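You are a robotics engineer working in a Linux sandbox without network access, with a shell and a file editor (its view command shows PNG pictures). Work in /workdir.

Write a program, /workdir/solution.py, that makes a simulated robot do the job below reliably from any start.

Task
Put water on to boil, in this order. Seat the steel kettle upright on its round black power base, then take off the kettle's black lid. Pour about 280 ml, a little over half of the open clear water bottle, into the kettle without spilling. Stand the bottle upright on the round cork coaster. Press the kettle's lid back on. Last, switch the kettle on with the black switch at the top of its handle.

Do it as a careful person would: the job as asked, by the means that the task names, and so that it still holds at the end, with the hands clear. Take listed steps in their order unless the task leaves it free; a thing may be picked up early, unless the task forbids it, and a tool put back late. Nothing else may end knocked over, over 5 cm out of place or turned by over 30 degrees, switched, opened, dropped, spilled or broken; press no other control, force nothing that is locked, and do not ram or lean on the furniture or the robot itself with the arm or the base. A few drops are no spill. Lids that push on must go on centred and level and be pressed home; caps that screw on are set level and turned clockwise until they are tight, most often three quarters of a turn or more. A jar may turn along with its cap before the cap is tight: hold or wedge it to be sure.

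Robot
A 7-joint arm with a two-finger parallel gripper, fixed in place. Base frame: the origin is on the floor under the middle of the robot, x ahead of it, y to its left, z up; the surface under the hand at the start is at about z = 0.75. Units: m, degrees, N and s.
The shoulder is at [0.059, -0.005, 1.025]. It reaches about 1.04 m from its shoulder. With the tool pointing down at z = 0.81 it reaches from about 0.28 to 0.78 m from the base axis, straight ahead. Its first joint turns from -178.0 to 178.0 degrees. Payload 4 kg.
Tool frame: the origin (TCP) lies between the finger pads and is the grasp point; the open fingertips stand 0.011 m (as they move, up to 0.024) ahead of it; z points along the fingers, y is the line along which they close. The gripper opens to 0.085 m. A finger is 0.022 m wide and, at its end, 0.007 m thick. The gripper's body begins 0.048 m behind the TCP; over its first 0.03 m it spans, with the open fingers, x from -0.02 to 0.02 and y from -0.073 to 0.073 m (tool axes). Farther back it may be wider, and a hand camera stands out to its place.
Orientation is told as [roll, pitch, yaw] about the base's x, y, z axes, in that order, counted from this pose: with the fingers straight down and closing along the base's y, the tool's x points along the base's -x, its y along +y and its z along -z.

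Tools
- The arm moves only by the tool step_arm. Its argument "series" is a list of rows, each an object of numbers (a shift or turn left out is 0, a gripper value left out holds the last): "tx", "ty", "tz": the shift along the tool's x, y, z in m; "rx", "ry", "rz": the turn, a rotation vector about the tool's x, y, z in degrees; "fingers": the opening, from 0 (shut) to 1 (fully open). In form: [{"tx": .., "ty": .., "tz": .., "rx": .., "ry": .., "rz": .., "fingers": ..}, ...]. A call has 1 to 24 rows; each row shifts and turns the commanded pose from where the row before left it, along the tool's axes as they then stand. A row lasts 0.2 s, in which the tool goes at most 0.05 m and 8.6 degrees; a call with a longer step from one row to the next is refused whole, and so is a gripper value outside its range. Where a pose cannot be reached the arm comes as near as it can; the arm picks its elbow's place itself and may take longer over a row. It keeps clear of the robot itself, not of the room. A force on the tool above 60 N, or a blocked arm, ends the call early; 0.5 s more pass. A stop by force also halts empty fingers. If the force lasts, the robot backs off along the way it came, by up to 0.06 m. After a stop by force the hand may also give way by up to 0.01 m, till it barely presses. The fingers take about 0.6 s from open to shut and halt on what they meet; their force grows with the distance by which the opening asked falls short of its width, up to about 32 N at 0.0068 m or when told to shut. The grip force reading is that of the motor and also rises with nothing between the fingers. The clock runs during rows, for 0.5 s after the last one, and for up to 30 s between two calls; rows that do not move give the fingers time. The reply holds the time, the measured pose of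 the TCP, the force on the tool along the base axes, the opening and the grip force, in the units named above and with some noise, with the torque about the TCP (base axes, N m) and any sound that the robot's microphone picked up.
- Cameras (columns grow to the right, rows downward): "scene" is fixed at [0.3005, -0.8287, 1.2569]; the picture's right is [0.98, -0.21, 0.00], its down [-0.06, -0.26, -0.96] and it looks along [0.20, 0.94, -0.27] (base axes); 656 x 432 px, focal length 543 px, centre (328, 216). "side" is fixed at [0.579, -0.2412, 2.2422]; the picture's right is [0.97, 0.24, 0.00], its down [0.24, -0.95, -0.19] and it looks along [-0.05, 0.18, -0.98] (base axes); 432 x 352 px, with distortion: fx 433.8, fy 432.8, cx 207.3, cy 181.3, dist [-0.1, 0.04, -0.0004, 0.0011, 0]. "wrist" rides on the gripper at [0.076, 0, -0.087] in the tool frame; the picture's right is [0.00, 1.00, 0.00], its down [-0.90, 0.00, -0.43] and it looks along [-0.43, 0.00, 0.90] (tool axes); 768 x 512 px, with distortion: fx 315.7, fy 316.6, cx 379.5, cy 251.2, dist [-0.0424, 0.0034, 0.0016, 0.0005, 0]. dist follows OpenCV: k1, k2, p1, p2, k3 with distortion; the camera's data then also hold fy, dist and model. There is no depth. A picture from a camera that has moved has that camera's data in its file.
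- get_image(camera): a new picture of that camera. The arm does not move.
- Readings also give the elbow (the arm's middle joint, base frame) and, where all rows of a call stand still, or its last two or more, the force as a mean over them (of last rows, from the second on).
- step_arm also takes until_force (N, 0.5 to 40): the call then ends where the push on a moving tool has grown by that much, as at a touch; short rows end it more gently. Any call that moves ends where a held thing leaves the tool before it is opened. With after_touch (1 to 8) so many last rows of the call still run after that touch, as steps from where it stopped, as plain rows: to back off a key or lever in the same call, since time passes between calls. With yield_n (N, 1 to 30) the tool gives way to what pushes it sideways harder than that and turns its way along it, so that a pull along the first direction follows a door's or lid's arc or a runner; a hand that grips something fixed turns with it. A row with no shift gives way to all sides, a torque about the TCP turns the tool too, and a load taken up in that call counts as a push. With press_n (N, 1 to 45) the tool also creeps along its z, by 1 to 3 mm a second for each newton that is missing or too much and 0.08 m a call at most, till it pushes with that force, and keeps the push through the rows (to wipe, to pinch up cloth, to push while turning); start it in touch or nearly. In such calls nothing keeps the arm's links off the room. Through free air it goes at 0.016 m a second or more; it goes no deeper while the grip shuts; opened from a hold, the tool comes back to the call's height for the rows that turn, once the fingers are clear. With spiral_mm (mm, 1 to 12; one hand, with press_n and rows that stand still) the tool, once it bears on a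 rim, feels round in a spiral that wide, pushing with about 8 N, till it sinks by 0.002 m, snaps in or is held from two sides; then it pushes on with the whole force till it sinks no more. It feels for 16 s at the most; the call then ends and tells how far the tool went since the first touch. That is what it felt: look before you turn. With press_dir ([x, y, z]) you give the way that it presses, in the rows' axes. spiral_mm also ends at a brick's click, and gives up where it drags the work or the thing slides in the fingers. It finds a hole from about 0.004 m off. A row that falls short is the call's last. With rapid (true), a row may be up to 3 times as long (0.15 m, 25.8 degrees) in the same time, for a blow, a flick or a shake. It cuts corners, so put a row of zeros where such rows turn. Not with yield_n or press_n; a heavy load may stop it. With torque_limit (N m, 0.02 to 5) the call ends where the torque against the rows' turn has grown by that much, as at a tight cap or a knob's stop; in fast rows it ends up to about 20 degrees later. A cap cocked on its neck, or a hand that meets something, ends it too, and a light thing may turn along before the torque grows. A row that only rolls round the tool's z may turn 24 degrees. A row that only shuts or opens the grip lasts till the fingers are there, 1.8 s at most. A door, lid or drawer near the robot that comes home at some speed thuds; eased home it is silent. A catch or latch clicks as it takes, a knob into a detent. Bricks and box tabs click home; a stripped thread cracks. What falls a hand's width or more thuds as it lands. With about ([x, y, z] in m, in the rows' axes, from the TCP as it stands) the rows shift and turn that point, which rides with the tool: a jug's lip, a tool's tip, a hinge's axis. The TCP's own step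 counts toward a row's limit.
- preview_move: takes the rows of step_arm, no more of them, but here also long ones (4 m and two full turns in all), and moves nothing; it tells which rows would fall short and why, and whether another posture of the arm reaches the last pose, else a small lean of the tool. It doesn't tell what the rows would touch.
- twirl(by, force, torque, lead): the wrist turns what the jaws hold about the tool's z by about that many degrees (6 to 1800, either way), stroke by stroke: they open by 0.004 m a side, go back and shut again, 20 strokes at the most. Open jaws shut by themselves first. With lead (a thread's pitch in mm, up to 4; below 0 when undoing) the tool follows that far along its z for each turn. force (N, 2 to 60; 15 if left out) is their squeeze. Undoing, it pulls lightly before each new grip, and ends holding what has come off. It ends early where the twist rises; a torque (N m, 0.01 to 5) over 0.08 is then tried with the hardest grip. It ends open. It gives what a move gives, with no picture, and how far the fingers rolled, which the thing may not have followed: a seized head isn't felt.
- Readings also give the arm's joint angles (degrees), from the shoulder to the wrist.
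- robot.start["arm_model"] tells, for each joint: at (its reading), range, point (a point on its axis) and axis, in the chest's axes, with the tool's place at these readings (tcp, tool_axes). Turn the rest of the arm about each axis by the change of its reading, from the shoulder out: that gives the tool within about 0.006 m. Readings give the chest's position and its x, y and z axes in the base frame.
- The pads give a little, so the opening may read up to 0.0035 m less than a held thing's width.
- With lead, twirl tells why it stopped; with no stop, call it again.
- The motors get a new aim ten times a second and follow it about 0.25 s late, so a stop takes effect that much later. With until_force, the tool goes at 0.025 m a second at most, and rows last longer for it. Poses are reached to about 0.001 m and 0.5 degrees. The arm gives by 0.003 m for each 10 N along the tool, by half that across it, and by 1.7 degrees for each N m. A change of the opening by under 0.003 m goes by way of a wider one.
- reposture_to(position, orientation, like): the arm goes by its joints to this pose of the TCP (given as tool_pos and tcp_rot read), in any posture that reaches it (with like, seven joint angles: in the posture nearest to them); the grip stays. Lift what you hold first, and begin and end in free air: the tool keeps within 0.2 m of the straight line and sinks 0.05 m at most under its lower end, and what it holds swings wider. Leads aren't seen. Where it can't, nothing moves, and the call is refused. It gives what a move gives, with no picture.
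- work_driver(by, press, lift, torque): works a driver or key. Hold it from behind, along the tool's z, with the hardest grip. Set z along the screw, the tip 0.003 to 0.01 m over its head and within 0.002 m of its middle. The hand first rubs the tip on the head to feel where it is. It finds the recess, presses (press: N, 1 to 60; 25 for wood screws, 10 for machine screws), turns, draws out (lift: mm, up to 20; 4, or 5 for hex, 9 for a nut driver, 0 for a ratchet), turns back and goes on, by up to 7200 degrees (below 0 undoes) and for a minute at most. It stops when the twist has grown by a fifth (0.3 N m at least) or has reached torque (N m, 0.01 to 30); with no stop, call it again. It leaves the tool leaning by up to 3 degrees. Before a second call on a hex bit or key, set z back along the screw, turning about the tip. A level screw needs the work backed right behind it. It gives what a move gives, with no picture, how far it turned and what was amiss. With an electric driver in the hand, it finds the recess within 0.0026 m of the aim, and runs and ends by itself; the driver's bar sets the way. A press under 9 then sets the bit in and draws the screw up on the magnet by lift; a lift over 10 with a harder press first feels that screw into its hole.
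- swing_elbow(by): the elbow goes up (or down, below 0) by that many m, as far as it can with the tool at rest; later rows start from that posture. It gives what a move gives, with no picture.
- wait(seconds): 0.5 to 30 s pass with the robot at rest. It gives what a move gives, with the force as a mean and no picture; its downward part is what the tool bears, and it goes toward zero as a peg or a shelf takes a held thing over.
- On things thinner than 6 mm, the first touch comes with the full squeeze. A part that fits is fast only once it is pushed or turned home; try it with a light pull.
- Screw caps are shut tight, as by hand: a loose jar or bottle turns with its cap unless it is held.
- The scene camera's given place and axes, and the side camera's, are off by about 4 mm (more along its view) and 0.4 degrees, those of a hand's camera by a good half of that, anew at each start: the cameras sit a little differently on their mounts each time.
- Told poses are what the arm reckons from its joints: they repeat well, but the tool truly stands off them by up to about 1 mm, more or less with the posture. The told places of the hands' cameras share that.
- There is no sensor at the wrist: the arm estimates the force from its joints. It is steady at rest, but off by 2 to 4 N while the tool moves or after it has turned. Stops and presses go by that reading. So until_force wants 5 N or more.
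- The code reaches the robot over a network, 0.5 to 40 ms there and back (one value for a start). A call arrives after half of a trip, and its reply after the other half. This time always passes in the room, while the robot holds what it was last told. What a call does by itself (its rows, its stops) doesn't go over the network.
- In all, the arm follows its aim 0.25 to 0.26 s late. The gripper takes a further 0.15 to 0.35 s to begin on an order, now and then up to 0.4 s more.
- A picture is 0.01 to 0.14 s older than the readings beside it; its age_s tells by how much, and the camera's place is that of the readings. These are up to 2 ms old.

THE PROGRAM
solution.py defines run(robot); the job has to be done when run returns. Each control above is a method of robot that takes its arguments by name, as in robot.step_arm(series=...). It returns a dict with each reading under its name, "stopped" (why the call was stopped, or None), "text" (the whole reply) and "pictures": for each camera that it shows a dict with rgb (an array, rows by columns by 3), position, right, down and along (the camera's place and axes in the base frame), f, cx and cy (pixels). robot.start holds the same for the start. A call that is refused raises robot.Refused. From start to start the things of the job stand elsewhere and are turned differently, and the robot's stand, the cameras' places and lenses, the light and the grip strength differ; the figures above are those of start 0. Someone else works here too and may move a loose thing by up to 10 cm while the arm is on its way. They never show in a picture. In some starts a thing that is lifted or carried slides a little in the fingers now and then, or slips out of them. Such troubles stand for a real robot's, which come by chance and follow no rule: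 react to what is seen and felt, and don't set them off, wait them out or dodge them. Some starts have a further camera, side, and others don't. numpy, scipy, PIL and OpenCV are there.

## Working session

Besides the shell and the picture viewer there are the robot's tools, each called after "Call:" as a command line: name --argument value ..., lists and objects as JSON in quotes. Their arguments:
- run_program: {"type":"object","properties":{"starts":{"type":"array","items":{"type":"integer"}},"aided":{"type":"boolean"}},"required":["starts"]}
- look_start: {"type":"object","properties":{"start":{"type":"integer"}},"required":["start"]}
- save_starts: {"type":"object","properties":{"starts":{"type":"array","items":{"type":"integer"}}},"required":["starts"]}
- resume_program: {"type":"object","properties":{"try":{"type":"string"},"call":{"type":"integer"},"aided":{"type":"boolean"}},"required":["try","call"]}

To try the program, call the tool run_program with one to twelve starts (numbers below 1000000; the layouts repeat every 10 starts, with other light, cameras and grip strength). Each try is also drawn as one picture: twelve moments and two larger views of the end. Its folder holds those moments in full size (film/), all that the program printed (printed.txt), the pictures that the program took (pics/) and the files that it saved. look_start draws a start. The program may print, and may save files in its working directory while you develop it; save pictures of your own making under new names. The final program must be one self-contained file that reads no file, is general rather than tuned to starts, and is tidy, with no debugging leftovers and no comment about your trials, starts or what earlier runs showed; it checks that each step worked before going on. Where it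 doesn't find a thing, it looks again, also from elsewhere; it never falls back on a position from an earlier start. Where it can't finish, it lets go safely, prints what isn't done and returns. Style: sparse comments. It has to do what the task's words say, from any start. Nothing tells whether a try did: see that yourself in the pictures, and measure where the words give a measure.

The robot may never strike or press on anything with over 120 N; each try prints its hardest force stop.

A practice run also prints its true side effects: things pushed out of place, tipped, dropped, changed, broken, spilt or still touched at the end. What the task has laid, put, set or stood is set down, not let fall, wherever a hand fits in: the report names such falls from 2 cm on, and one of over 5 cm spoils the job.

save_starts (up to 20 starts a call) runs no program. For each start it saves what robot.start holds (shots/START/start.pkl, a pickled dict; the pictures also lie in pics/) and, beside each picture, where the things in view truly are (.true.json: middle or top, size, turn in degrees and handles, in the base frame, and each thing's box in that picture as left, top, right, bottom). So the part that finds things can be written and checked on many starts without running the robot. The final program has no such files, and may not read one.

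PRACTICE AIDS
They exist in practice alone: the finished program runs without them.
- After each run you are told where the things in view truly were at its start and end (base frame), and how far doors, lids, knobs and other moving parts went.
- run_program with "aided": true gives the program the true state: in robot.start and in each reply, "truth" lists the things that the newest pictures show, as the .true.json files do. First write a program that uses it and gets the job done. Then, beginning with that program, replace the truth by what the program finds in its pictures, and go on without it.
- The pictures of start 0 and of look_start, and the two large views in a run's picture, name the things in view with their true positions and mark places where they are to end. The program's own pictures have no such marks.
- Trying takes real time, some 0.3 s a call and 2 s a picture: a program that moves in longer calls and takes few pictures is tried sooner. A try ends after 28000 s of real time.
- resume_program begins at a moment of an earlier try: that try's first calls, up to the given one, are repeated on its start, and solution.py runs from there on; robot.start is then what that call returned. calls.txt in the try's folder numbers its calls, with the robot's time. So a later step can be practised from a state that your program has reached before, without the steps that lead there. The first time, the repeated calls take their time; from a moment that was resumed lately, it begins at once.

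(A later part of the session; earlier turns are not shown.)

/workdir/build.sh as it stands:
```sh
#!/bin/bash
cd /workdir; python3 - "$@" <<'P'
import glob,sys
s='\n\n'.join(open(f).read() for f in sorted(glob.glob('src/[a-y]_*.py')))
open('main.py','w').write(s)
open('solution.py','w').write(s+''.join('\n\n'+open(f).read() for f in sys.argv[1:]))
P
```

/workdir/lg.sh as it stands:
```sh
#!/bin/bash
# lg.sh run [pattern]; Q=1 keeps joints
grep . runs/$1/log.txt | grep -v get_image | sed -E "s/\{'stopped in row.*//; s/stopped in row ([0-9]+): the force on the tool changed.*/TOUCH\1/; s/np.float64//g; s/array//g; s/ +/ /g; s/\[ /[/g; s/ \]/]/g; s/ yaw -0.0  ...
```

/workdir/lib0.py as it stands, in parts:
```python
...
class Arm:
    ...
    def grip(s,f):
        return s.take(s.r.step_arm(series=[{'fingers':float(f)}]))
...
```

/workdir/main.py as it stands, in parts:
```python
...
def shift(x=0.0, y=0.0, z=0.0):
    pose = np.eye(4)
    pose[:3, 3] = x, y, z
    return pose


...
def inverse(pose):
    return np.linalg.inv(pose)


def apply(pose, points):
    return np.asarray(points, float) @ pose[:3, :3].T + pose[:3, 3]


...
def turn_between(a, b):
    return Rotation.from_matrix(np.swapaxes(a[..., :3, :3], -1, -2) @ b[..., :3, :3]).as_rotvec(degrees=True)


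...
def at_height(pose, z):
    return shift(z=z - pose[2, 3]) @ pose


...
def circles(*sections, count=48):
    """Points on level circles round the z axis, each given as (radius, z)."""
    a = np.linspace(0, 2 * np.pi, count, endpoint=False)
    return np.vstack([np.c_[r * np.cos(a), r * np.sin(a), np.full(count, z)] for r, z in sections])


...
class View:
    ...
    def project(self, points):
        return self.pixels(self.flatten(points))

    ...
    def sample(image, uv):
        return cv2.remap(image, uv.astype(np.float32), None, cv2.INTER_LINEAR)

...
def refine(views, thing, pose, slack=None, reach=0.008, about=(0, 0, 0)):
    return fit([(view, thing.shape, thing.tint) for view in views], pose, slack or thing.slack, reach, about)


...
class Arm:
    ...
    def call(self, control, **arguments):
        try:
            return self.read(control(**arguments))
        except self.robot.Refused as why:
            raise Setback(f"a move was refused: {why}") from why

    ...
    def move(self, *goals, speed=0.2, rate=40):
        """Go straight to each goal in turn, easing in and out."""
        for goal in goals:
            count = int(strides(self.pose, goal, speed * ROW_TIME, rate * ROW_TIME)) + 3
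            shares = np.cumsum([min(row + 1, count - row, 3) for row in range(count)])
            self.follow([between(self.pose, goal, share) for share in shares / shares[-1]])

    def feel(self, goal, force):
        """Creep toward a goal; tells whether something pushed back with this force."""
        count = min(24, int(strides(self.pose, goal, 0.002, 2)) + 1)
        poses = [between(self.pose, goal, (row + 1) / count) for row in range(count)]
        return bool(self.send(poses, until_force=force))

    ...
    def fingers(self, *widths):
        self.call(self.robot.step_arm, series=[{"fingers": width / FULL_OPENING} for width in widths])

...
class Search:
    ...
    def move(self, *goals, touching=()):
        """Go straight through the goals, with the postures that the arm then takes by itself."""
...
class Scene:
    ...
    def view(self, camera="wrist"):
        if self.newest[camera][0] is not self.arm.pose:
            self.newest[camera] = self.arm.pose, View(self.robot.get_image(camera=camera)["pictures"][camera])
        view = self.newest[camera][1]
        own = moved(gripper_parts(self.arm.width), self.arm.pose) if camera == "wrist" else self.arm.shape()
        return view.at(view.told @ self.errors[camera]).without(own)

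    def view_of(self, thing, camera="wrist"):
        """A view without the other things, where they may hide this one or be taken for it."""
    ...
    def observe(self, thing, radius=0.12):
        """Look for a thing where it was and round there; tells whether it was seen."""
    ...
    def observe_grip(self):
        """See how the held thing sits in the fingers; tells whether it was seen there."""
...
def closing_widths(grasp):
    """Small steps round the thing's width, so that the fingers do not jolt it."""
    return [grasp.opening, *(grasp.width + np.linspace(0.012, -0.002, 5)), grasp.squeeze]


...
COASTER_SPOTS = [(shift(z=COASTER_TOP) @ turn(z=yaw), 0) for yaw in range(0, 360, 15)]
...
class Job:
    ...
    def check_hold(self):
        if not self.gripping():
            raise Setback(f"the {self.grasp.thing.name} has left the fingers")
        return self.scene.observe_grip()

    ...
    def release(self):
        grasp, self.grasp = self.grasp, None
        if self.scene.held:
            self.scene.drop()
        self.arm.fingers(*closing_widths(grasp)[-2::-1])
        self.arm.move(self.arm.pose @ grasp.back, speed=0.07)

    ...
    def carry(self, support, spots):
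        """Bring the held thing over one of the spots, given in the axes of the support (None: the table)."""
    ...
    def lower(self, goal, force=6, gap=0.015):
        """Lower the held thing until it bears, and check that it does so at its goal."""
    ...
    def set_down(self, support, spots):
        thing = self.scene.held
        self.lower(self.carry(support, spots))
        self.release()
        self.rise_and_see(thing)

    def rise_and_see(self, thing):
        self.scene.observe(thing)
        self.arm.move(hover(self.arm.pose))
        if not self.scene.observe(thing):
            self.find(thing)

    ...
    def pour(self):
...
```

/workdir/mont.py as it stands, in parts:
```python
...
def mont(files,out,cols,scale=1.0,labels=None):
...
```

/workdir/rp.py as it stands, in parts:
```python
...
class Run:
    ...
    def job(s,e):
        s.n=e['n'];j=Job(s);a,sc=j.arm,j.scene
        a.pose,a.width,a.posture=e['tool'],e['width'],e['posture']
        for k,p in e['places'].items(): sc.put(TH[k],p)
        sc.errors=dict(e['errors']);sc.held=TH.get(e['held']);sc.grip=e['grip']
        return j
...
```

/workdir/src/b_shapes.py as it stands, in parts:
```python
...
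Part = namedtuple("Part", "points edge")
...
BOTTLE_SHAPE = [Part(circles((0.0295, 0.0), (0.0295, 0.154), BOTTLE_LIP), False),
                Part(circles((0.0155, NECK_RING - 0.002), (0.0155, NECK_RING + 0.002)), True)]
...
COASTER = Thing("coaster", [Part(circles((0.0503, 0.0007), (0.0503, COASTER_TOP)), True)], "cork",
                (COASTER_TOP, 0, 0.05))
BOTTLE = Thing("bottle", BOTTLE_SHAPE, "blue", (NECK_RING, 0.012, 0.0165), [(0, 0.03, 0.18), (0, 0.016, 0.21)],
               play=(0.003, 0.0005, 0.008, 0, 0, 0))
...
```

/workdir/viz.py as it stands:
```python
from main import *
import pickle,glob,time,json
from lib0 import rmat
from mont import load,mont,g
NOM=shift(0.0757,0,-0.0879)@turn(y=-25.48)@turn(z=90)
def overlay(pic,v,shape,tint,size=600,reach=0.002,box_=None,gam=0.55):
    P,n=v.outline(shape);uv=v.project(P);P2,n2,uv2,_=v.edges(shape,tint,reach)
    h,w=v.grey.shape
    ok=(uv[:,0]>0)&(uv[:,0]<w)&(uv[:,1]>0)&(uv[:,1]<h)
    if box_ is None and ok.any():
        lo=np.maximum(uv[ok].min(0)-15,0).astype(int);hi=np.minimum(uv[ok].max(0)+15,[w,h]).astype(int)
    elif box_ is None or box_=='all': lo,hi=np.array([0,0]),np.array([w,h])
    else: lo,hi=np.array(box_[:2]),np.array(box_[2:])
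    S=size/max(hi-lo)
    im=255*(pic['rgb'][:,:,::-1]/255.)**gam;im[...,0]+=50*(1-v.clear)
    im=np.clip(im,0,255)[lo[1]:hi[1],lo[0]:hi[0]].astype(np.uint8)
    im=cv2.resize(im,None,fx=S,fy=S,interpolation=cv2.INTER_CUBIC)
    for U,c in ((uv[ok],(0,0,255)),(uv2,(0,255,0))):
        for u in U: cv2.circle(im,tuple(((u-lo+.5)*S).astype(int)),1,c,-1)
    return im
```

View /workdir/v/a.png

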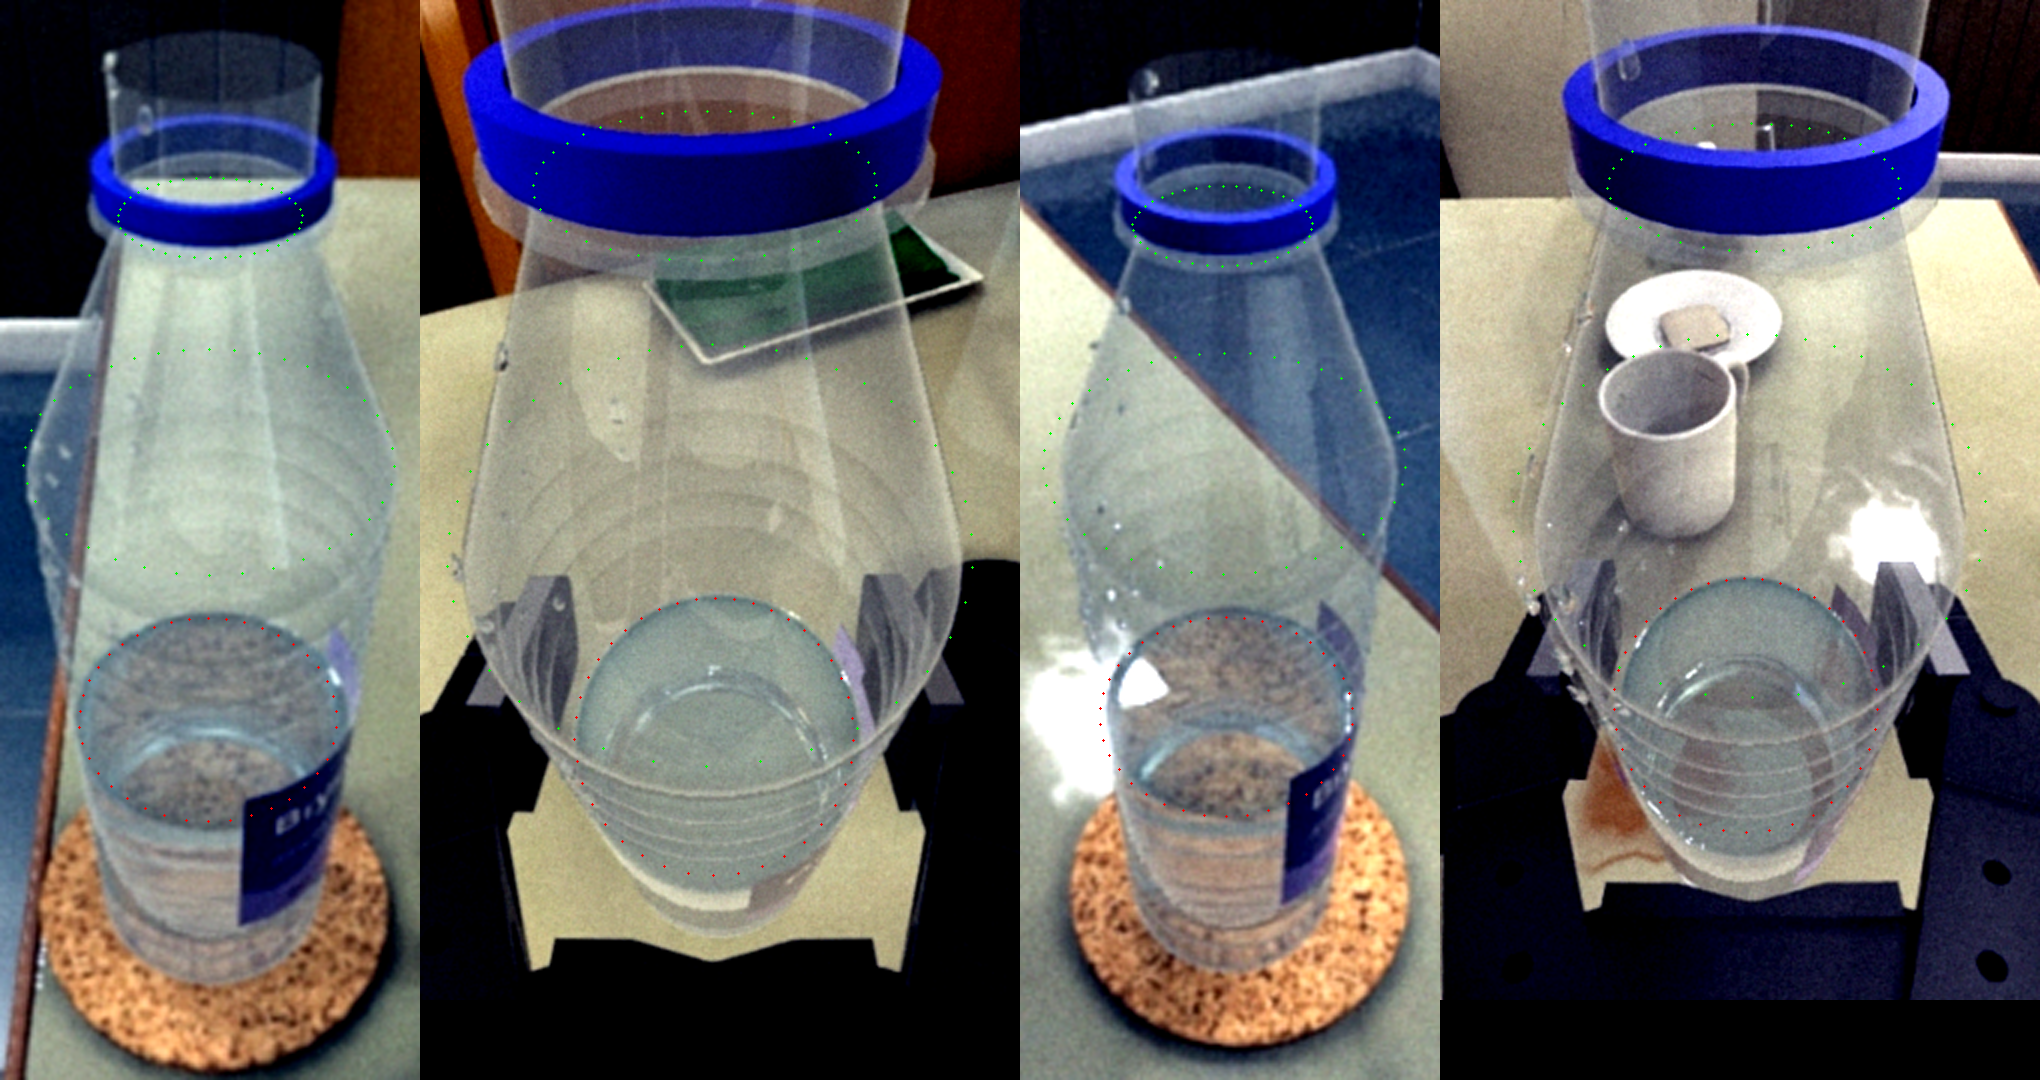

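```bash
cd /workdir; W=130 ./lg.sh 014_start101 '#(7[89]|8[0-9]|9[0-9]|11[0-6]) '; cat > e2.py <<'E'
def weigh(job, up):
    arm = job.arm; down = shift(z=-0.004) @ up; w = []
    def f(): arm.call(arm.robot.wait, seconds=3); return -arm.force[2]
    for k in range(12):
        arm.move(up); a = f(); arm.move(down); arm.fingers(*closing_widths(job.grasp)[-2:0:-1]); b = f(); arm.fingers(*closing_widths(job.grasp)[2:]); w += [a, b]
    arm.move(up); w.append(f()); w = np.array(w); d = (w[:-2:2] + w[2::2]) / 2 - w[1::2]
    print('W', d.mean().round(3), (d.std() / 12 ** .5).round(3))
def exp(job, robot):
    global POUR_ANGLE
    POUR_ANGLE = 88.0
    p = job.arm.pose
    weigh(job, shift(z=-0.0165) @ p); job.arm.move(p)
    job.pick = lambda *a: None
    job.pour()
    job.lower(job.carry(COASTER, COASTER_SPOTS))
    p = job.arm.pose
    weigh(job, shift(z=0.0045) @ p); job.arm.move(p); job.release(); job.rise_and_see(BOTTLE)
E
python3 mkexp.py 014_start101 82 e2.py
```

```text
 #79 t141.1 step4 p[.6356 -.2741 .885] F[-.2 .4 -1.9] w0.0852/0 
 #80 t143.0 step7 p[.6888 -.3049 .8556] F[.6 .2 -1.7] w0.0852/0 
 #81 t146.3 step6 p[.6889 -.3046 .8572] F[-.2 -1.3 1.1] w0.0576/20 }
 #82 t147.9 step5 p[.6895 -.3041 .8759] F[1.8 -.7 -6.3] w0.0572/20 
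 #84 t150.0 step6 p[.6895 -.3048 .9714] F[1. -.9 -5.8] w0.0572/20 
 #85 t153.8 step16 p[.8486 -.014 .972] F[-1. -.6 -6.7] w0.0572/20 
 #86 t154.9 step3 p[.8479 -.0121 .9756] F[-.5 -.5 -6.6] w0.0572/20 
 #87 t155.9 wait0 p[.8479 -.0122 .9752] F[-.4 -.4 -6.4] w0.0572/20 }
 #91 t160.3 step12 p[.844 -.0071 .978] F[1.5 -1.2 -6.3] w0.0572/20 
 #95 t167.5 step24 p[.8457 -.0172 .962] F[1.2 -1.5 -4.7] w0.0576/20 
 #96 t172.8 step24 p[.8461 -.0182 .9667] F[-.2 -1.9 -4.2] w0.0576/21 }
 #97 t176.7 step17 p[.8461 -.0182 .9667] F[-.1 -2.1 -3.9] w0.0576/20 }
 #99 t181.0 step18 p[.845 -.0142 .9756] F[1.9 1.2 -4.5] w0.0572/20 
 #110 t191.9 step7 p[.2937 .0465 .8863] F[1.4 1.4 -3.1] w0.0572/20 
 #112 t193.3 step3 p[.2944 .046 .8767] F[.9 .5 -3.5] w0.0572/20 
 #113 t195.8 step18 p[.2946 .0456 .8631] F[-.3 .1 1.2] w0.0572/20 TOUCH10
 #114 t196.9 step3 p[.2945 .0455 .8629] F[-.4 -.1 3.7] w0.0572/20 
 #115 t200.2 step6 p[.2946 .0453 .8629] F[-.7 .1 .3] w0.0852/0 }
 #116 t202.6 step9 p[.2936 -.0365 .8994] F[.8 .7 -1.4] w0.0852/0 
```

Call:
resume_program --try "014_start101" --call 82 --aided true

```text
start 101: the program ran to its end; ended at 554 s after 191 calls; force stops 0; side effects: none; picture: runs/019_start101/film.png
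truly, at the start (base frame, m): steel kettle middle [0.557, 0.095, 0.839], turned 148.0 degrees; kettle base top [0.833, 0.102, 0.763], turned 167.0 degrees; water bottle middle [0.689, -0.306, 0.854], turned -54.0 degrees; coaster top [0.296, 0.047, 0.756], turned -152.0 degrees; kettle switch middle [0.501, 0.13, 0.93], turned to 0.0 degrees (shut 0.0, open 14.0); mug middle [0.565, -0.35, 0.797], turned -125.0 degrees; kettle lid middle [0.578, 0.081, 0.912], turned 148.0 degrees
truly, at the end (base frame, m): steel kettle middle [0.809, 0.115, 0.852], turned 152.0 degrees; kettle base top [0.833, 0.102, 0.763], turned 167.0 degrees; water bottle middle [0.295, 0.058, 0.86], turned 59.0 degrees; coaster top [0.297, 0.048, 0.756], turned -152.0 degrees; kettle switch middle [0.751, 0.146, 0.943], turned to -0.0 degrees (shut 0.0, open 14.0); coaster middle [0.297, 0.048, 0.753], turned -152.0 degrees
truly, parts that move: kettle switch turns from 0 (shut) to 14 (open) degrees: 0 at the start, 0 to 0 on the way, -0 at the end; cutlery drawer slides from 0 (shut) to 310 (open) mm: 0 at the start, 0 to 0 on the way, 0 at the end
W -11.502 1.681
poured 2.7900000000000005
W 2.371 0.132
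END t 554.0 calls 191 switch -0.0
```

```bash
cd /workdir; W=130 ./lg.sh 019_start101 | sed -n '2,20p;98,112p'; ./lg.sh 019_start101 'obs|grip' | tail -4
```

```text
 #5 t150.4 step3 p[.6892 -.3045 .8592] F[.6 -.5 -6.1] w0.0572/20 T[.69 -.305 .857]/-53/0 
 #6 t153.9 wait0 p[.6893 -.3044 .8595] F[.6 -.2 -6.6] w0.0572/20 T[.69 -.305 .857]/-53/0 
 #7 t155.1 step3 p[.6891 -.3045 .8571] F[.8 -.6 -1.6] w0.0572/20 T[.69 -.305 .855]/-53/0 
 #8 t158.1 step5 p[.6891 -.3045 .8574] F[1.3 .1 -1.6] w0.0684/0 T[.69 -.305 .854]/-53/0 
 #9 t161.6 wait0 p[.6891 -.3045 .8574] F[1.3 . -1.5] w0.0684/0 T[.69 -.305 .854]/-53/0 
 #10 t163.9 step5 p[.6889 -.3048 .8577] F[1. -.2 1.6] w0.0572/20 T[.69 -.305 .855]/-53/0 
 #11 t165.0 step3 p[.6893 -.304 .8579] F[.8 -1.3 .5] w0.0572/20 T[.691 -.305 .855]/-54/0 
 #12 t168.5 wait0 p[.6893 -.3039 .8579] F[.8 -1.3 .9] w0.0572/20 T[.691 -.305 .855]/-54/0 
 #13 t169.7 step3 p[.689 -.3048 .8577] F[-.6 -.3 4.3] w0.0576/20 T[.69 -.305 .855]/-53/0 
 #14 t172.0 step5 p[.6888 -.305 .8574] F[.4 -.5 -2.1] w0.0680/0 T[.69 -.305 .854]/-53/0 
 #15 t175.5 wait0 p[.6889 -.305 .8575] F[.3 -.9 -2.3] w0.0680/0 T[.69 -.305 .854]/-53/0 
 #16 t177.9 step5 p[.6887 -.3048 .8579] F[.5 -1.3 -2.] w0.0572/20 T[.69 -.305 .854]/-53/0 
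 #17 t179.0 step3 p[.6904 -.3047 .8581] F[-.4 -1.7 1.4] w0.0572/21 T[.692 -.306 .855]/-54/1 
 #18 t182.6 wait0 p[.6904 -.3047 .8581] F[-.4 -1.5 1.5] w0.0572/20 T[.692 -.306 .855]/-54/1 
 #19 t183.7 step3 p[.6897 -.3047 .8581] F[-1.2 -.2 5.1] w0.0572/20 T[.691 -.306 .855]/-54/0 
 #20 t186.2 step5 p[.6899 -.3049 .8583] F[1.9 -1. -1.9] w0.0684/0 T[.691 -.305 .854]/-54/0 
 #21 t189.8 wait0 p[.6899 -.3049 .8583] F[2. -.8 -2.1] w0.0684/0 T[.691 -.305 .854]/-54/0 
 #22 t192.2 step5 p[.6895 -.3048 .8584] F[1.7 -.6 .9] w0.0572/20 T[.691 -.305 .854]/-54/0 
 #23 t193.3 step3 p[.6898 -.3046 .8585] F[. -1.5 6.5] w0.0572/21 T[.691 -.305 .855]/-54/0 
 #96 t366.1 step16 p[.4518 .0258 .9744] F[.3 .9 -2.5] w0.0568/19 T[.453 .028 .974]/38/1 
 grip bottle [1v .84/119 1v .91/127] slid [2.1 -.8 -1.2] rot [-. . .] tilt .1 ERR [-1.5 -1. .1] tt 1
 obs coaster [1v .00/0 ..3.. 3v .90/55] [.294 .048 .75] ERR [-2. 1. .]
 #100 t368.6 step8 p[.293 .045 .9749] F[.3 .9 -4.1] w0.0568/19 T[.293 .048 .975]/62/1 
 grip bottle [1v .84/118 1v .89/124] slid [1.9 -.6 -.9] rot [-. -. .] tilt .2 ERR [-.6 -1.9 -.7] tt 1
 obs coaster [1v .00/0 ..4.. 1v .00/0] [.294 .048 .75] ERR [-2. 1. .]
 #104 t371.0 step7 p[.2946 .0478 .8858] F[.7 1.5 -4.3] w0.0568/19 T[.295 .051 .886]/62/1 
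 grip bottle [1v .86/120 1v .91/126] slid [2. -.8 -1.] rot [-. -. .] tilt .1 ERR [-1.2 -2.2 -.7] tt 1
 #106 t372.2 step3 p[.2952 .0466 .8762] F[1. 1.4 -4.4] w0.0568/19 T[.295 .049 .876]/62/1 
 #107 t373.3 wait0 p[.2953 .0465 .8762] F[.9 1.5 -4.4] w0.0568/19 T[.295 .049 .876]/62/1 
 #108 t375.9 step18 p[.2952 .0467 .8609] F[-.5 .1 .3] w0.0568/19 T[.295 .05 .861]/62/1 TOUCH10
 #109 t376.9 wait0 p[.2952 .0466 .8609] F[-.6 .1 .3] w0.0568/18 T[.295 .049 .861]/62/1 
 #110 t378.0 step3 p[.2951 .0467 .8657] F[-.4 -.2 -2.5] w0.0568/19 T[.295 .049 .865]/62/1 
 #111 t381.6 wait0 p[.2951 .0467 .8656] F[-.3 -.2 -2.5] w0.0568/19 T[.295 .049 .865]/62/1 
 #112 t382.7 step3 p[.2955 .0468 .861] F[-.7 .5 -1.9] w0.0568/19 T[.295 .05 .861]/62/1 
 obs coaster [1v .00/0 ..4.. 1v .00/0] [.294 .048 .75] ERR [-2. 1. .]
 grip bottle [1v .86/120 1v .91/126] slid [2. -.8 -1.] rot [-. -. .] tilt .1 ERR [-1.2 -2.2 -.7] tt 1
 obs bottle [1v .92/60 ..4.. 3v .84/73] [.294 .0592 .756] yaw 90.0 ERR [-1. 1.2 .5] tt 0
 obs bottle [1v 1.00/38 ..3.. 3v .96/109] [.2945 .0589 .756] yaw 90.0 ERR [-.5 .9 .5] tt 0
```

```bash
cd /workdir; cat > e2.py <<'E'
def weigh(job, up):
    arm = job.arm; w = []
    def f(): arm.call(arm.robot.wait, seconds=1); return -arm.force[2]
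    for k in range(16):
        arm.move(up); a = f(); arm.feel(shift(z=-0.03) @ up, 5); arm.fingers(*closing_widths(job.grasp)[-2:0:-1]); b = f(); arm.fingers(*closing_widths(job.grasp)[2:]); w += [a, b]
        up = at_height(up, arm.pose[2, 3] + 0.01)
    arm.move(up); w.append(f()); w = np.array(w); d = (w[:-2:2] + w[2::2]) / 2 - w[1::2]
    print('W', d.mean().round(3), (d.std() / 4).round(3), d.round(1))
def exp(job, robot):
    global POUR_ANGLE
    POUR_ANGLE = 88.0
    p = job.arm.pose
    weigh(job, shift(z=-0.009) @ p); job.arm.move(p); job.check_hold()
    job.pick = lambda *a: None
    job.pour()
    job.lower(job.carry(COASTER, COASTER_SPOTS))
    p = job.arm.pose
    weigh(job, shift(z=0.01) @ p); job.set_down(COASTER, COASTER_SPOTS)
E
python3 mkexp.py 014_start101 82 e2.py
```

```text
(no output)
```

Call:
resume_program --try "014_start101" --call 82 --aided true

```text
start 101: the program ran to its end; ended at 380 s after 136 calls; force stops 0; side effects: water bottle is still touched; picture: runs/020_start101/film.png
truly, at the start (base frame, m): steel kettle middle [0.557, 0.095, 0.839], turned 148.0 degrees; kettle base top [0.833, 0.102, 0.763], turned 167.0 degrees; water bottle middle [0.689, -0.306, 0.854], turned -54.0 degrees; coaster top [0.296, 0.047, 0.756], turned -152.0 degrees; kettle switch middle [0.501, 0.13, 0.93], turned to 0.0 degrees (shut 0.0, open 14.0); mug middle [0.565, -0.35, 0.797], turned -125.0 degrees; kettle lid middle [0.578, 0.081, 0.912], turned 148.0 degrees
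truly, at the end (base frame, m): steel kettle middle [0.809, 0.115, 0.852], turned 152.0 degrees; water bottle middle [0.295, 0.038, 0.86], turned 55.0 degrees; coaster top [0.296, 0.047, 0.756], turned -152.0 degrees; kettle switch middle [0.751, 0.146, 0.943], turned to -0.0 degrees (shut 0.0, open 14.0); coaster middle [0.296, 0.047, 0.753], turned -152.0 degrees; cutlery drawer middle [0.447, 0.185, 0.638], slid to 0.0 (shut 0.0, open 0.31); kettle lid middle [0.632, 0.057, 0.776], turned 120.0 degrees; bottle cap middle [0.64, -0.21, 0.757], turned -90.0 degrees
truly, parts that move: kettle switch turns from 0 (shut) to 14 (open) degrees: 0 at the start, 0 to 0 on the way, -0 at the end; cutlery drawer slides from 0 (shut) to 310 (open) mm: 0 at the start, 0 to 0 on the way, 0 at the end
W 4.373 0.323 [5.4 4.5 4.1 4.2 5.  6.1 5.6 4.7 4.4 4.9 4.2 4.5 1.8 0.8 4.3 5.4]
poured 1.0900000000000003
Traceback (most recent call last):
<run_path>.Setback: the bottle met something too early

END t 379.7 calls 136 switch -0.0
```

```bash
cd /workdir; W=130 ./lg.sh 020_start101 | sed -n '72,84p'; W=140 ./lg.sh 020_start101 | tail -48 | grep -E '#|grip|obs'
```

```text
 #75 t281.8 wait0 p[.689 -.304 .8606] F[1.1 -.9 -.6] w0.0680/0 T[.694 -.307 .854]/-57/0 
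 #76 t284.4 step5 p[.6892 -.3041 .8609] F[-.8 -1.1 -.7] w0.0568/20 T[.694 -.307 .855]/-57/0 
 #77 t285.5 step3 p[.6893 -.3052 .8705] F[. -2.6 -6.2] w0.0568/20 T[.694 -.308 .864]/-57/0 
 #78 t287.0 wait0 p[.6895 -.3049 .8705] F[.2 -2.4 -6.3] w0.0568/20 T[.694 -.307 .864]/-57/0 
 #79 t289.1 step15 p[.6901 -.3049 .8607] F[.4 .3 -1.6] w0.0568/20 T[.695 -.308 .855]/-57/0 TOUCH8
 #80 t291.3 step5 p[.6897 -.3047 .8609] F[1. 1.1 .6] w0.0688/0 T[.694 -.307 .854]/-57/0 
 #81 t292.8 wait0 p[.6897 -.3047 .8608] F[1.1 1.3 .8] w0.0688/0 T[.694 -.307 .854]/-57/0 
 #82 t295.6 step5 p[.6894 -.3047 .8613] F[1.5 1.1 1.1] w0.0568/19 T[.694 -.307 .854]/-58/0 
 #83 t297.2 step3 p[.6898 -.3053 .873] F[1.7 2.9 3.4] w0.0560/24 T[.694 -.307 .855]/-59/0 
 #84 t298.7 wait0 p[.6897 -.3052 .8729] F[2.6 2.3 4.1] w0.0564/20 T[.693 -.307 .854]/-59/0 
 #85 t300.0 step16 p[.6897 -.3052 .8729] F[.3 -.7 1.4] w0.0564/20 T[.693 -.307 .854]/-59/0 TOUCH4
 #86 t302.1 step5 p[.6894 -.3051 .8731] F[.2 .1 .6] w0.0676/0 T[.693 -.307 .854]/-59/0 
 #87 t303.6 wait0 p[.6894 -.3051 .8731] F[.2 .1 .7] w0.0676/0 T[.693 -.307 .854]/-59/0 
 #103 t331.6 step3 p[.6894 -.3043 .8759] F[.1 .6 -3.1] w0.0564/20 T[.694 -.307 .857]/-60/1 
 grip bottle False [1v .17/24 1v .26/41] slid [. . .] rot [. -. .] tilt .5 ERR [-2. 1.2 17.4] tt 1
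 #105 t333.7 step6 p[.6888 -.3054 .9709] F[1.3 -.3 -3.9] w0.0564/20 T[.693 -.308 .952]/-60/0 
 #106 t337.4 step16 p[.8476 -.0123 .9705] F[.4 -.8 -4.7] w0.0564/20 T[.853 -.012 .952]/-24/1 
 #107 t338.6 step3 p[.8454 -.0123 .9752] F[.3 -.2 -3.8] w0.0560/20 T[.851 -.012 .956]/-24/0 
 #108 t339.6 wait0 p[.8457 -.0123 .9755] F[.2 -.1 -4.1] w0.0560/20 T[.851 -.011 .957]/-24/0 
 grip bottle False [1v .14/20 1v .19/26] slid [. . .] rot [. -. .] tilt .2 ERR [-2.3 -.9 17.] tt 0
 obs open kettle [1v .64/53 ..12.. 3v .63/85] [.8311 .1025 .763] yaw 150.7 ERR [-2.2 .4 .] dyaw -1.3 tt 0
 #112 t343.8 step12 p[.842 -.0071 .9768] F[1.4 .5 -5.1] w0.0564/21 T[.849 -.019 .962]/-18/40 
 grip bottle False [1v .16/22 1v .16/22] slid [. . .] rot [. -. .] tilt 39.9 ERR [-3.9 11.3 13.6] tt 40
 obs open kettle [1v 1.00/19 ..13.. 1v 1.00/20] [.8303 .1027 .763] yaw 150.5 ERR [-3. .6 .] dyaw -1.5 tt 0
 #116 t351.1 step24 p[.8428 -.0188 .9607] F[1.1 -.1 -3.4] w0.0564/21 T[.85 -.037 .958]/1/80 
 #117 t356.5 step24 p[.8434 -.0189 .9672] F[2.5 -.7 -3.] w0.0564/20 T[.851 -.037 .967]/6/88 
 #118 t360.4 step17 p[.8434 -.0189 .9672] F[2.3 -1. -2.6] w0.0564/20 T[.851 -.037 .967]/6/88 
 grip bottle False [1v .06/8 1v .15/22] slid [. . .] rot [. -. .] tilt 88.0 ERR [-4.4 17. .2] tt 88
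 #120 t364.8 step18 p[.8416 -.0138 .9752] F[.9 1.8 -2.7] w0.0556/18 T[.846 -.013 .956]/-28/0 
 #121 t365.9 wait0 p[.8416 -.0135 .975] F[.8 1.5 -2.7] w0.0556/18 T[.846 -.013 .956]/-28/0 
 #122 t367.1 step3 p[.842 -.0137 .9744] F[.8 2. -2.7] w0.0556/18 T[.846 -.013 .955]/-28/0 
 #123 t370.8 step16 p[.4525 .027 .9762] F[1.5 1.6 -1.6] w0.0556/18 T[.454 .031 .957]/31/0 
 grip bottle [1v .23/34 1v .62/93] slid [-11.5 -.9 10.3] rot [. . .] tilt .1 ERR [3.6 9.6 7.5] tt 0
 obs coaster [1v .00/0 ..3.. 3v .88/53] [.2939 .0481 .75] ERR [-2.1 1.1 .]
 #127 t373.4 step8 p[.2934 .0447 .9754] F[1.1 1.3 -3.] w0.0556/17 T[.294 .049 .956]/56/0 
 grip bottle False [1v .50/75 1v .51/77] slid [-11.5 -.9 10.3] rot [. . .] tilt .1 ERR [-1.6 10.2 7.6] tt 0
 obs coaster [1v .00/0 ..4.. 1v .00/0] [.2939 .0481 .75] ERR [-2.1 1.1 .]
 #131 t375.5 step6 p[.294 .0335 .8967] F[.7 1.2 -1.3] w0.0556/18 T[.294 .037 .877]/55/0 
 grip bottle False [1v .46/69 1v .31/39] slid [-11.5 -.9 10.3] rot [. . .] tilt .3 ERR [-1. 10.9 7.9] tt 0
 #133 t376.8 step3 p[.2946 .0334 .8877] F[1.4 1.8 -1.] w0.0556/18 T[.295 .037 .868]/55/0 
 #134 t377.8 wait0 p[.2947 .0334 .8878] F[1.4 1.8 -1.2] w0.0556/17 T[.295 .037 .869]/55/0 
 #135 t379.7 step18 p[.295 .034 .8799] F[.1 .2 .5] w0.0556/18 T[.295 .038 .86]/55/0 TOUCH7
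 grip bottle False [1v .47/70 1v .48/69] slid [-11.5 -.9 10.3] rot [. . .] tilt .1 ERR [-.9 10.5 8.2] tt 0
```

```bash
cd /workdir; cat > t17.py <<'E'
# true thing pose in the tool frame: changes between consecutive grip looks
from rp import *
for name in sys.argv[1:]:
    try: r=Run(os.path.basename(name))
    except Exception as x: continue
    last=None
    for e in r.log:
        if e['kind']!='grip':
            if not e['held']: last=None
            continue
        th=e['thing'];t=e['true'][th];nm={'kettle':'steel kettle','lid':'kettle lid','bottle':'water bottle'}[th]
        c=np.array(e['T'][nm]['centre']);rel=apply(inverse(e['tool']),c)
        if last is None:
            c0={'kettle':(0.0275,0,0.089),'lid':(.0024,0,.026),'bottle':(0,0,.1045)}[th];last=apply(inverse(e['grip']),c0)
        d=e['tool'][:3,:3]@(rel-last)
        if np.linalg.norm(d)>0.0045: print(r.name,e['n'],th,(d*1000).round(1),'tool',((rel-last)*1000).round(0),'tilt',e['T'][nm]['tilt'])
        last=rel
E
python3 t17.py runs/01[0-4]_*
```

```text
012_start8 13 kettle [ 3.4  3.2 -0.5] tool [3. 1. 4.] tilt 0
013_start4 16 kettle [-4.1  0.3 -7. ] tool [-8. -0.  0.] tilt 11
013_start5 24 kettle [-1.2  4.4 -0.7] tool [2. 1. 4.] tilt 0
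013_start6 21 kettle [ 5.1 -0.7  0.5] tool [4. 1. 4.] tilt 0
013_start8 13 kettle [ 3.3  3.2 -0.5] tool [3. 1. 4.] tilt 0
014_start101 24 kettle [ 0.9  6.3 -0.5] tool [4. 1. 5.] tilt 1
014_start105 161 lid [ 2.9 -8.3 13.1] tool [ 10.   7. -10.] tilt 28
014_start106 11 kettle [ 4.4 -1.6  0. ] tool [3. 2. 3.] tilt 0
014_start107 30 kettle [ 0.   5.1 -0.4] tool [3. 1. 4.] tilt 0
```

```bash
cd /workdir; cat > t18.py <<'E'
from rp import *
def profile(view, bottle):
    levels = np.arange(0.03, 0.15, 0.0005)
    a = np.radians(np.linspace(-60, 60, 61))
    arcs = np.array([np.c_[0.029 * np.cos(a), 0.029 * np.sin(a), np.full(len(a), z)] for z in levels])
    c = np.log(view.sample(view.rgb, view.project(apply(bottle, arcs))) + 0.05)
    cold = c[..., 1:].mean(2) - c[..., 0]
    s1 = -np.median(ndimage.gaussian_filter(cold, (3, 2), order=(1, 0)), 1)
    s2 = np.median(ndimage.gaussian_filter(c[..., 0], (3, 2), order=(1, 0)), 1)
    return levels, s1, s2, c
ims=[]
for name in sys.argv[1:]:
    r=Run(os.path.basename(name));out=[]
    es=[e for e in r.log if e['thing']=='bottle' and e['kind']=='grip']
    for e in es[1:2]+es[-3:]:
        j=r.job(e);j.scene.observe_grip();v=j.scene.view();B=j.arm.pose@inverse(j.scene.grip)
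        l,s1,s2,c=profile(v,B);i=s1.argmax();far=np.abs(l-l[i])>.006
        out.append(f'{l[i]*1000:.1f}({s1.max()*1000:.0f}/{s1[far].max()*1000:.0f}) {l[s2.argmax()]*1000:.1f}')
        ims.append(np.clip(128+(c-c.mean((0,1)))*300,0,255).astype(np.uint8)[::-1,:,::-1])
    print(r.name,' | '.join(out))
mont(ims,'v/a.png',24)
E
python3 t18.py runs/01[349]_*
```

```text
013_start1 107.0(1/1) 118.5 | 89.0(11/1) 88.5 | 88.5(11/8) 88.5 | 88.0(5/4) 88.5
013_start3 136.0(2/1) 117.5 | 84.5(11/1) 84.0 | 85.5(10/8) 86.5 | 44.0(5/4) 85.5
013_start4 105.5(2/2) 62.5 | 96.5(11/2) 95.5 | 68.0(11/11) 95.0 | 68.0(5/5) 95.0
013_start5 135.5(8/7) 55.5 | 82.5(7/5) 98.0 | 80.0(12/9) 96.0 | 40.5(7/4) 95.5
013_start6 107.0(1/1) 61.0 | 100.0(4/3) 87.5 | 89.0(7/7) 99.5 | 99.5(4/4) 100.0
013_start8 108.5(7/7) 56.5 | 85.0(11/2) 85.0 | 52.0(10/8) 86.0 | 44.5(5/4) 85.5
014_start100 77.5(4/2) 131.0 | 90.5(10/1) 91.5 | 92.0(12/8) 92.0 | 90.5(6/4) 91.5
014_start101 63.5(1/1) 116.0 | 85.0(10/1) 85.0 | 85.5(10/9) 85.5 | 85.5(4/4) 86.0
014_start102 135.5(2/2) 54.5 | 88.5(14/1) 86.5 | 88.0(12/10) 87.5 | 45.0(6/4) 87.5
014_start103 120.5(1/1) 115.5 | 85.0(10/1) 84.5 | 84.5(12/10) 84.5 | 45.0(6/3) 85.0
014_start104 120.0(2/2) 58.5 | 86.0(10/2) 85.0 | 84.5(11/11) 83.0 | 44.0(6/4) 84.5
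014_start105 104.5(6/6) 52.5 | 80.5(6/4) 97.5 | 79.0(10/10) 96.5 | 41.0(6/3) 96.0
014_start106 89.0(1/1) 115.0 | 86.5(11/1) 86.0 | 85.5(11/10) 85.5 | 39.5(6/5) 86.0
014_start107 90.5(2/1) 55.0 | 84.0(11/1) 83.5 | 82.5(10/1) 83.0 | 46.5(6/4) 85.0
014_start108 119.5(1/1) 118.5 | 86.5(12/2) 85.5 | 84.5(10/10) 85.0 | 47.0(5/4) 85.5
014_start109 135.5(7/7) 116.5 | 86.5(10/1) 86.0 | 85.5(11/10) 86.0 | 41.0(6/3) 85.5
019_start101 113.0(2/1) 114.5 | 79.0(11/1) 79.0 | 79.5(10/9) 79.0 | 50.0(5/4) 78.5
```

View /workdir/v/a.png

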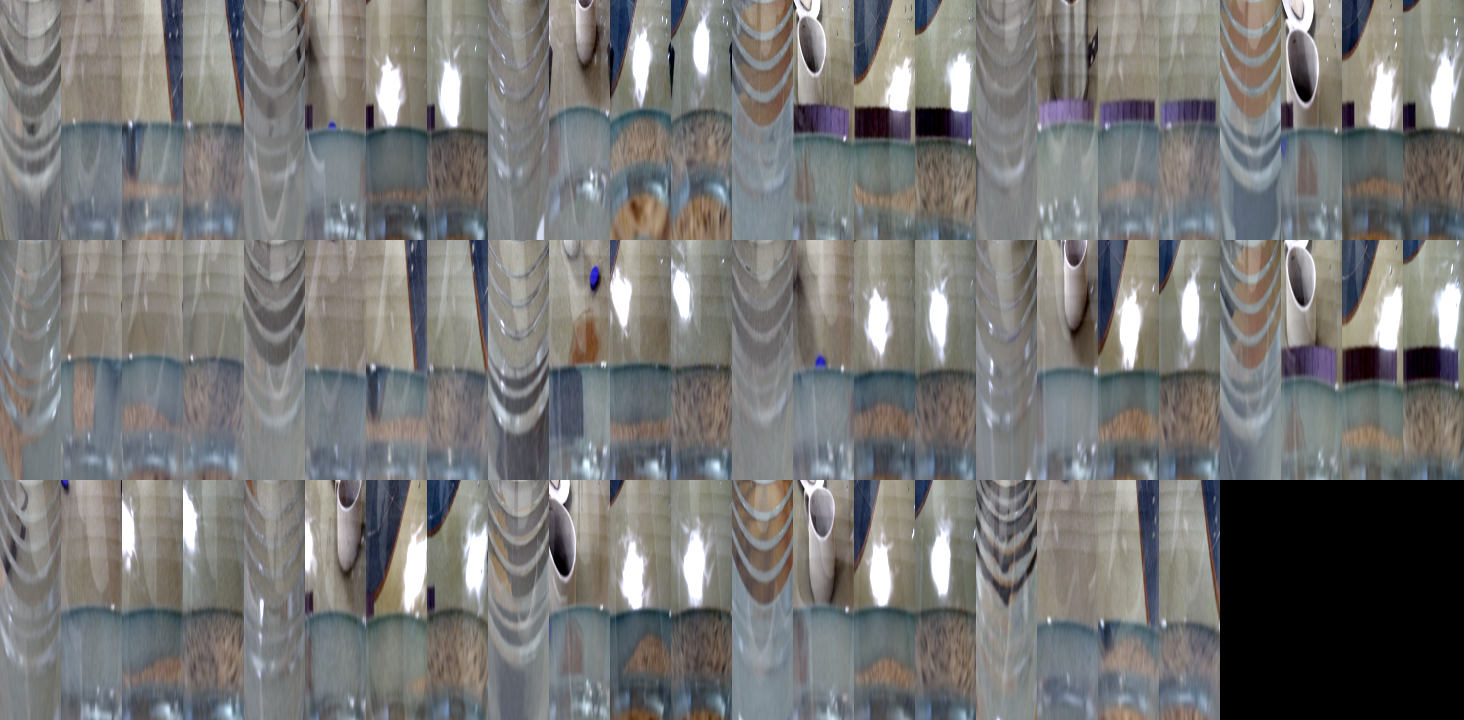

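```bash
cd /workdir; cat > t18.py <<'E'
from rp import *
def level(view, bottle, half=60, dx=0):
    levels = np.arange(0.055, 0.15, 0.0005)
    a = np.radians(np.linspace(-half, half, 61))
    arcs = np.array([np.c_[dx+0.029 * np.cos(a), 0.029 * np.sin(a), np.full(len(a), z)] for z in levels])
    c = np.log(view.sample(view.rgb, view.project(apply(bottle, arcs))) + 0.05)
    s = -np.median(ndimage.gaussian_filter(c[...,1]-c[...,0], (3, 2), order=(1, 0)), 1)
    i=s.argmax();far=np.abs(levels-levels[i])>.006
    return s[i]*1000,levels[i]*1000,s[far].max()*1000,dx*1000
for name in sys.argv[1:]:
    r=Run(os.path.basename(name));out=[]
    es=[e for e in r.log if e['thing']=='bottle'];gi=[i for i,e in enumerate(es) if e['kind']=='grip']
    for e in (es[gi[1]],es[gi[-3]]):
        j=r.job(e);j.scene.observe_grip();v=j.scene.view();B=j.arm.pose@inverse(j.scene.grip)
        out.append('%.0f: %.1f /%.0f'%level(v,B)[:3])
    out.append('%.0f: %.1f /%.0f dx %.1f'%max(level(v,B,100,d) for d in np.arange(-.01,.01,.0005)))
    f=refine([j.scene.view_of(BOTTLE)],BOTTLE,B,(0.003,0.0005,0.008,0,3,0),.004,j.scene.grip[:3,3])
    out.append(f"tt {e['T']['water bottle']['tilt']} err {(apply(inverse(B),e['T']['water bottle']['centre'])*1000)[0]:.1f} pitch {turn_between(B,f.pose)[1]:.1f}")
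    e=es[gi[-1]+1];j=r.job(e);j.scene.observe(BOTTLE);out.append('stand %.0f: %.1f /%.0f'%level(j.scene.view(),j.places[BOTTLE])[:3])
    print(r.name,' | '.join(out))
E
python3 t18.py runs/01[349]_*
```

```text
013_start1 1: 107.0 /1 | 8: 88.5 /0 | 8: 85.5 /1 dx 2.0 | tt 0 err -0.5 pitch -1.2 | stand 2: 90.0 /1
013_start3 1: 136.0 /1 | 9: 85.0 /0 | 9: 80.0 /0 dx 3.5 | tt 1 err -1.9 pitch -2.2 | stand 2: 87.5 /1
013_start4 1: 105.5 /1 | 9: 96.0 /2 | 9: 83.5 /0 dx 7.5 | tt 3 err 3.8 pitch -3.8 | stand 1: 86.5 /1
013_start5 6: 135.5 /5 | 11: 82.5 /0 | 10: 68.0 /0 dx 9.5 | tt 0 err -0.8 pitch -0.9 | stand 7: 84.5 /0
013_start6 1: 136.5 /1 | 10: 88.5 /0 | 8: 83.0 /0 dx 3.5 | tt 1 err 0.2 pitch -1.8 | stand 5: 89.5 /1
013_start8 6: 108.0 /5 | 9: 85.0 /0 | 9: 80.0 /1 dx 3.5 | tt 0 err -0.3 pitch -1.7 | stand 2: 57.0 /1
014_start100 3: 77.5 /1 | 8: 90.5 /0 | 7: 85.0 /0 dx 4.0 | tt 1 err 0.4 pitch -1.8 | stand 2: 91.5 /1
014_start101 1: 104.5 /1 | 8: 85.0 /0 | 7: 87.5 /0 dx -1.5 | tt 0 err -0.1 pitch -0.9 | stand 2: 87.0 /0
014_start102 1: 121.0 /1 | 10: 87.0 /0 | 9: 87.5 /1 dx -0.5 | tt 1 err -2.2 pitch -1.0 | stand 1: 89.0 /1
014_start103 1: 135.0 /1 | 8: 85.0 /1 | 7: 79.0 /1 dx 4.0 | tt 0 err 0.6 pitch -1.6 | stand 1: 85.5 /1
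014_start104 1: 89.0 /1 | 8: 85.5 /1 | 8: 81.0 /0 dx 3.0 | tt 0 err 0.6 pitch -1.2 | stand 1: 84.0 /1
014_start105 4: 104.5 /4 | 10: 80.5 /0 | 7: 79.5 /0 dx 0.0 | tt 1 err -3.4 pitch -2.6 | stand 6: 84.5 /1
014_start106 1: 88.5 /1 | 8: 86.5 /0 | 8: 79.5 /1 dx 4.5 | tt 0 err -1.5 pitch -1.9 | stand 1: 88.5 /1
014_start107 1: 91.0 /1 | 9: 84.0 /1 | 8: 70.5 /0 dx 8.5 | tt 1 err -3.3 pitch -2.6 | stand 1: 87.5 /0
014_start108 1: 93.5 /1 | 9: 86.5 /0 | 9: 80.5 /0 dx 3.5 | tt 0 err 0.8 pitch -2.2 | stand 2: 87.5 /1
014_start109 5: 121.0 /5 | 8: 86.5 /0 | 8: 78.5 /0 dx 5.0 | tt 0 err -1.7 pitch -1.8 | stand 2: 88.5 /1
019_start101 1: 96.5 /1 | 8: 79.0 /1 | 7: 72.0 /0 dx 4.5 | tt 1 err 1.6 pitch -2.2 | stand 0: 127.5 /0
```

```bash
cd /workdir; cat > t19.py <<'E'
from rp import *
from scipy.optimize import least_squares
D=[]
for name in sorted(glob.glob('runs/01[349]_*')):
    r=Run(os.path.basename(name))
    es=[e for e in r.log if e['thing']=='bottle' and e['kind']=='grip']
    for e in (es[0],es[-3]):
        j=r.job(e);j.scene.observe_grip();v=j.scene.view_of(BOTTLE);v.tints={'blue':v.tints['blue']};v.rgb=None;D.append((r.name,v,j.arm.pose@inverse(j.scene.grip),j.scene.grip,e))
def test(rb,rt,h,zc,show=False):
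    BOTTLE.shape=[BOTTLE_SHAPE[0],Part(circles((rb,zc-h/2),(rt,zc+h/2)),True)];o=[]
    for n,v,B,g,e in D:
        f=refine([v],BOTTLE,B,(0.003,0.0005,0.008,0,5,0),.004,g[:3,3]);up=f.pose[2,0]
        o.append([-np.degrees(up),*((np.array([0,0,.1045])-apply(inverse(f.pose),e['T']['water bottle']['centre']))*1000),f.share,e['T']['water bottle']['tilt']])
    o=np.array(o);print(rb,rt,h,zc,'first',o[::2].mean(0).round(2),o[::2].std(0).round(2),'later',o[1::2].mean(0).round(2),o[1::2].std(0).round(2))
    if show: print(o[1::2].T.round(1))
test(.0155,.0155,.004,.1973)
test(.0155,.0155,.0045,.1973)
test(.0155,.0155,.0035,.1973)
test(.0152,.0155,.004,.1973)
test(.0157,.0157,.004,.1973,True)
E
python3 t19.py
```

```text
0.0155 0.0155 0.004 0.1973 first [-1.84  5.06  0.17 -1.47  0.99  0.06] [0.45 2.08 1.04 1.26 0.02 0.24] later [-1.8   4.42  0.45 -1.2   0.98  0.59] [0.72 2.21 1.14 1.15 0.03 0.77]
0.0155 0.0155 0.0045 0.1973 first [-0.9   3.87  0.16 -1.56  0.99  0.06] [0.51 2.27 1.04 1.28 0.02 0.24] later [-0.87  3.24  0.45 -1.3   0.98  0.59] [0.83 2.47 1.15 1.16 0.03 0.77]
0.0155 0.0155 0.0035 0.1973 first [-2.46  5.56  0.17 -1.33  0.96  0.06] [0.45 2.01 1.04 1.17 0.05 0.24] later [-2.48  5.11  0.46 -1.08  0.96  0.59] [0.79 2.   1.13 1.07 0.05 0.77]
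0.0152 0.0155 0.004 0.1973 first [-1.78  4.43  0.14 -1.37  0.99  0.06] [0.46 2.13 1.04 1.26 0.02 0.24] later [-1.76  3.88  0.44 -1.12  0.97  0.59] [0.77 2.31 1.12 1.13 0.03 0.77]
0.0157 0.0157 0.004 0.1973 first [-1.9   5.75  0.18 -1.69  0.99  0.06] [0.42 2.06 1.05 1.27 0.02 0.24] later [-1.87  5.14  0.46 -1.42  0.97  0.59] [0.71 2.19 1.14 1.18 0.03 0.77]
[[-0.9 -2.6 -4.  -1.1 -1.7 -2.  -1.7 -1.3 -1.3 -1.4 -1.4 -2.3 -1.8 -2.2 -2.  -1.7 -2.5]
 [ 4.2  7.3  4.1  3.   4.8  4.9  4.3  2.8  4.9  3.5  2.7  9.5  6.5 10.3  4.9  6.8  3. ]
 [ 0.8  0.3 -1.7  3.3  0.   0.7  1.3  1.3 -1.6  0.3  0.6  0.2  0.7 -1.1  0.8  1.1  1. ]
 [-2.2 -1.6 -1.5  0.7 -1.8 -3.5 -1.9  0.1 -0.5 -0.2 -0.9 -3.  -2.  -2.3 -2.6 -1.4  0.4]
 [ 1.   1.   0.9  0.9  1.   1.   1.   1.   1.   1.   1.   0.9  1.   1.   1.   1.   1. ]
 [ 0.   1.   3.   0.   1.   0.   1.   0.   1.   0.   0.   1.   0.   1.   0.   0.   1. ]]
```

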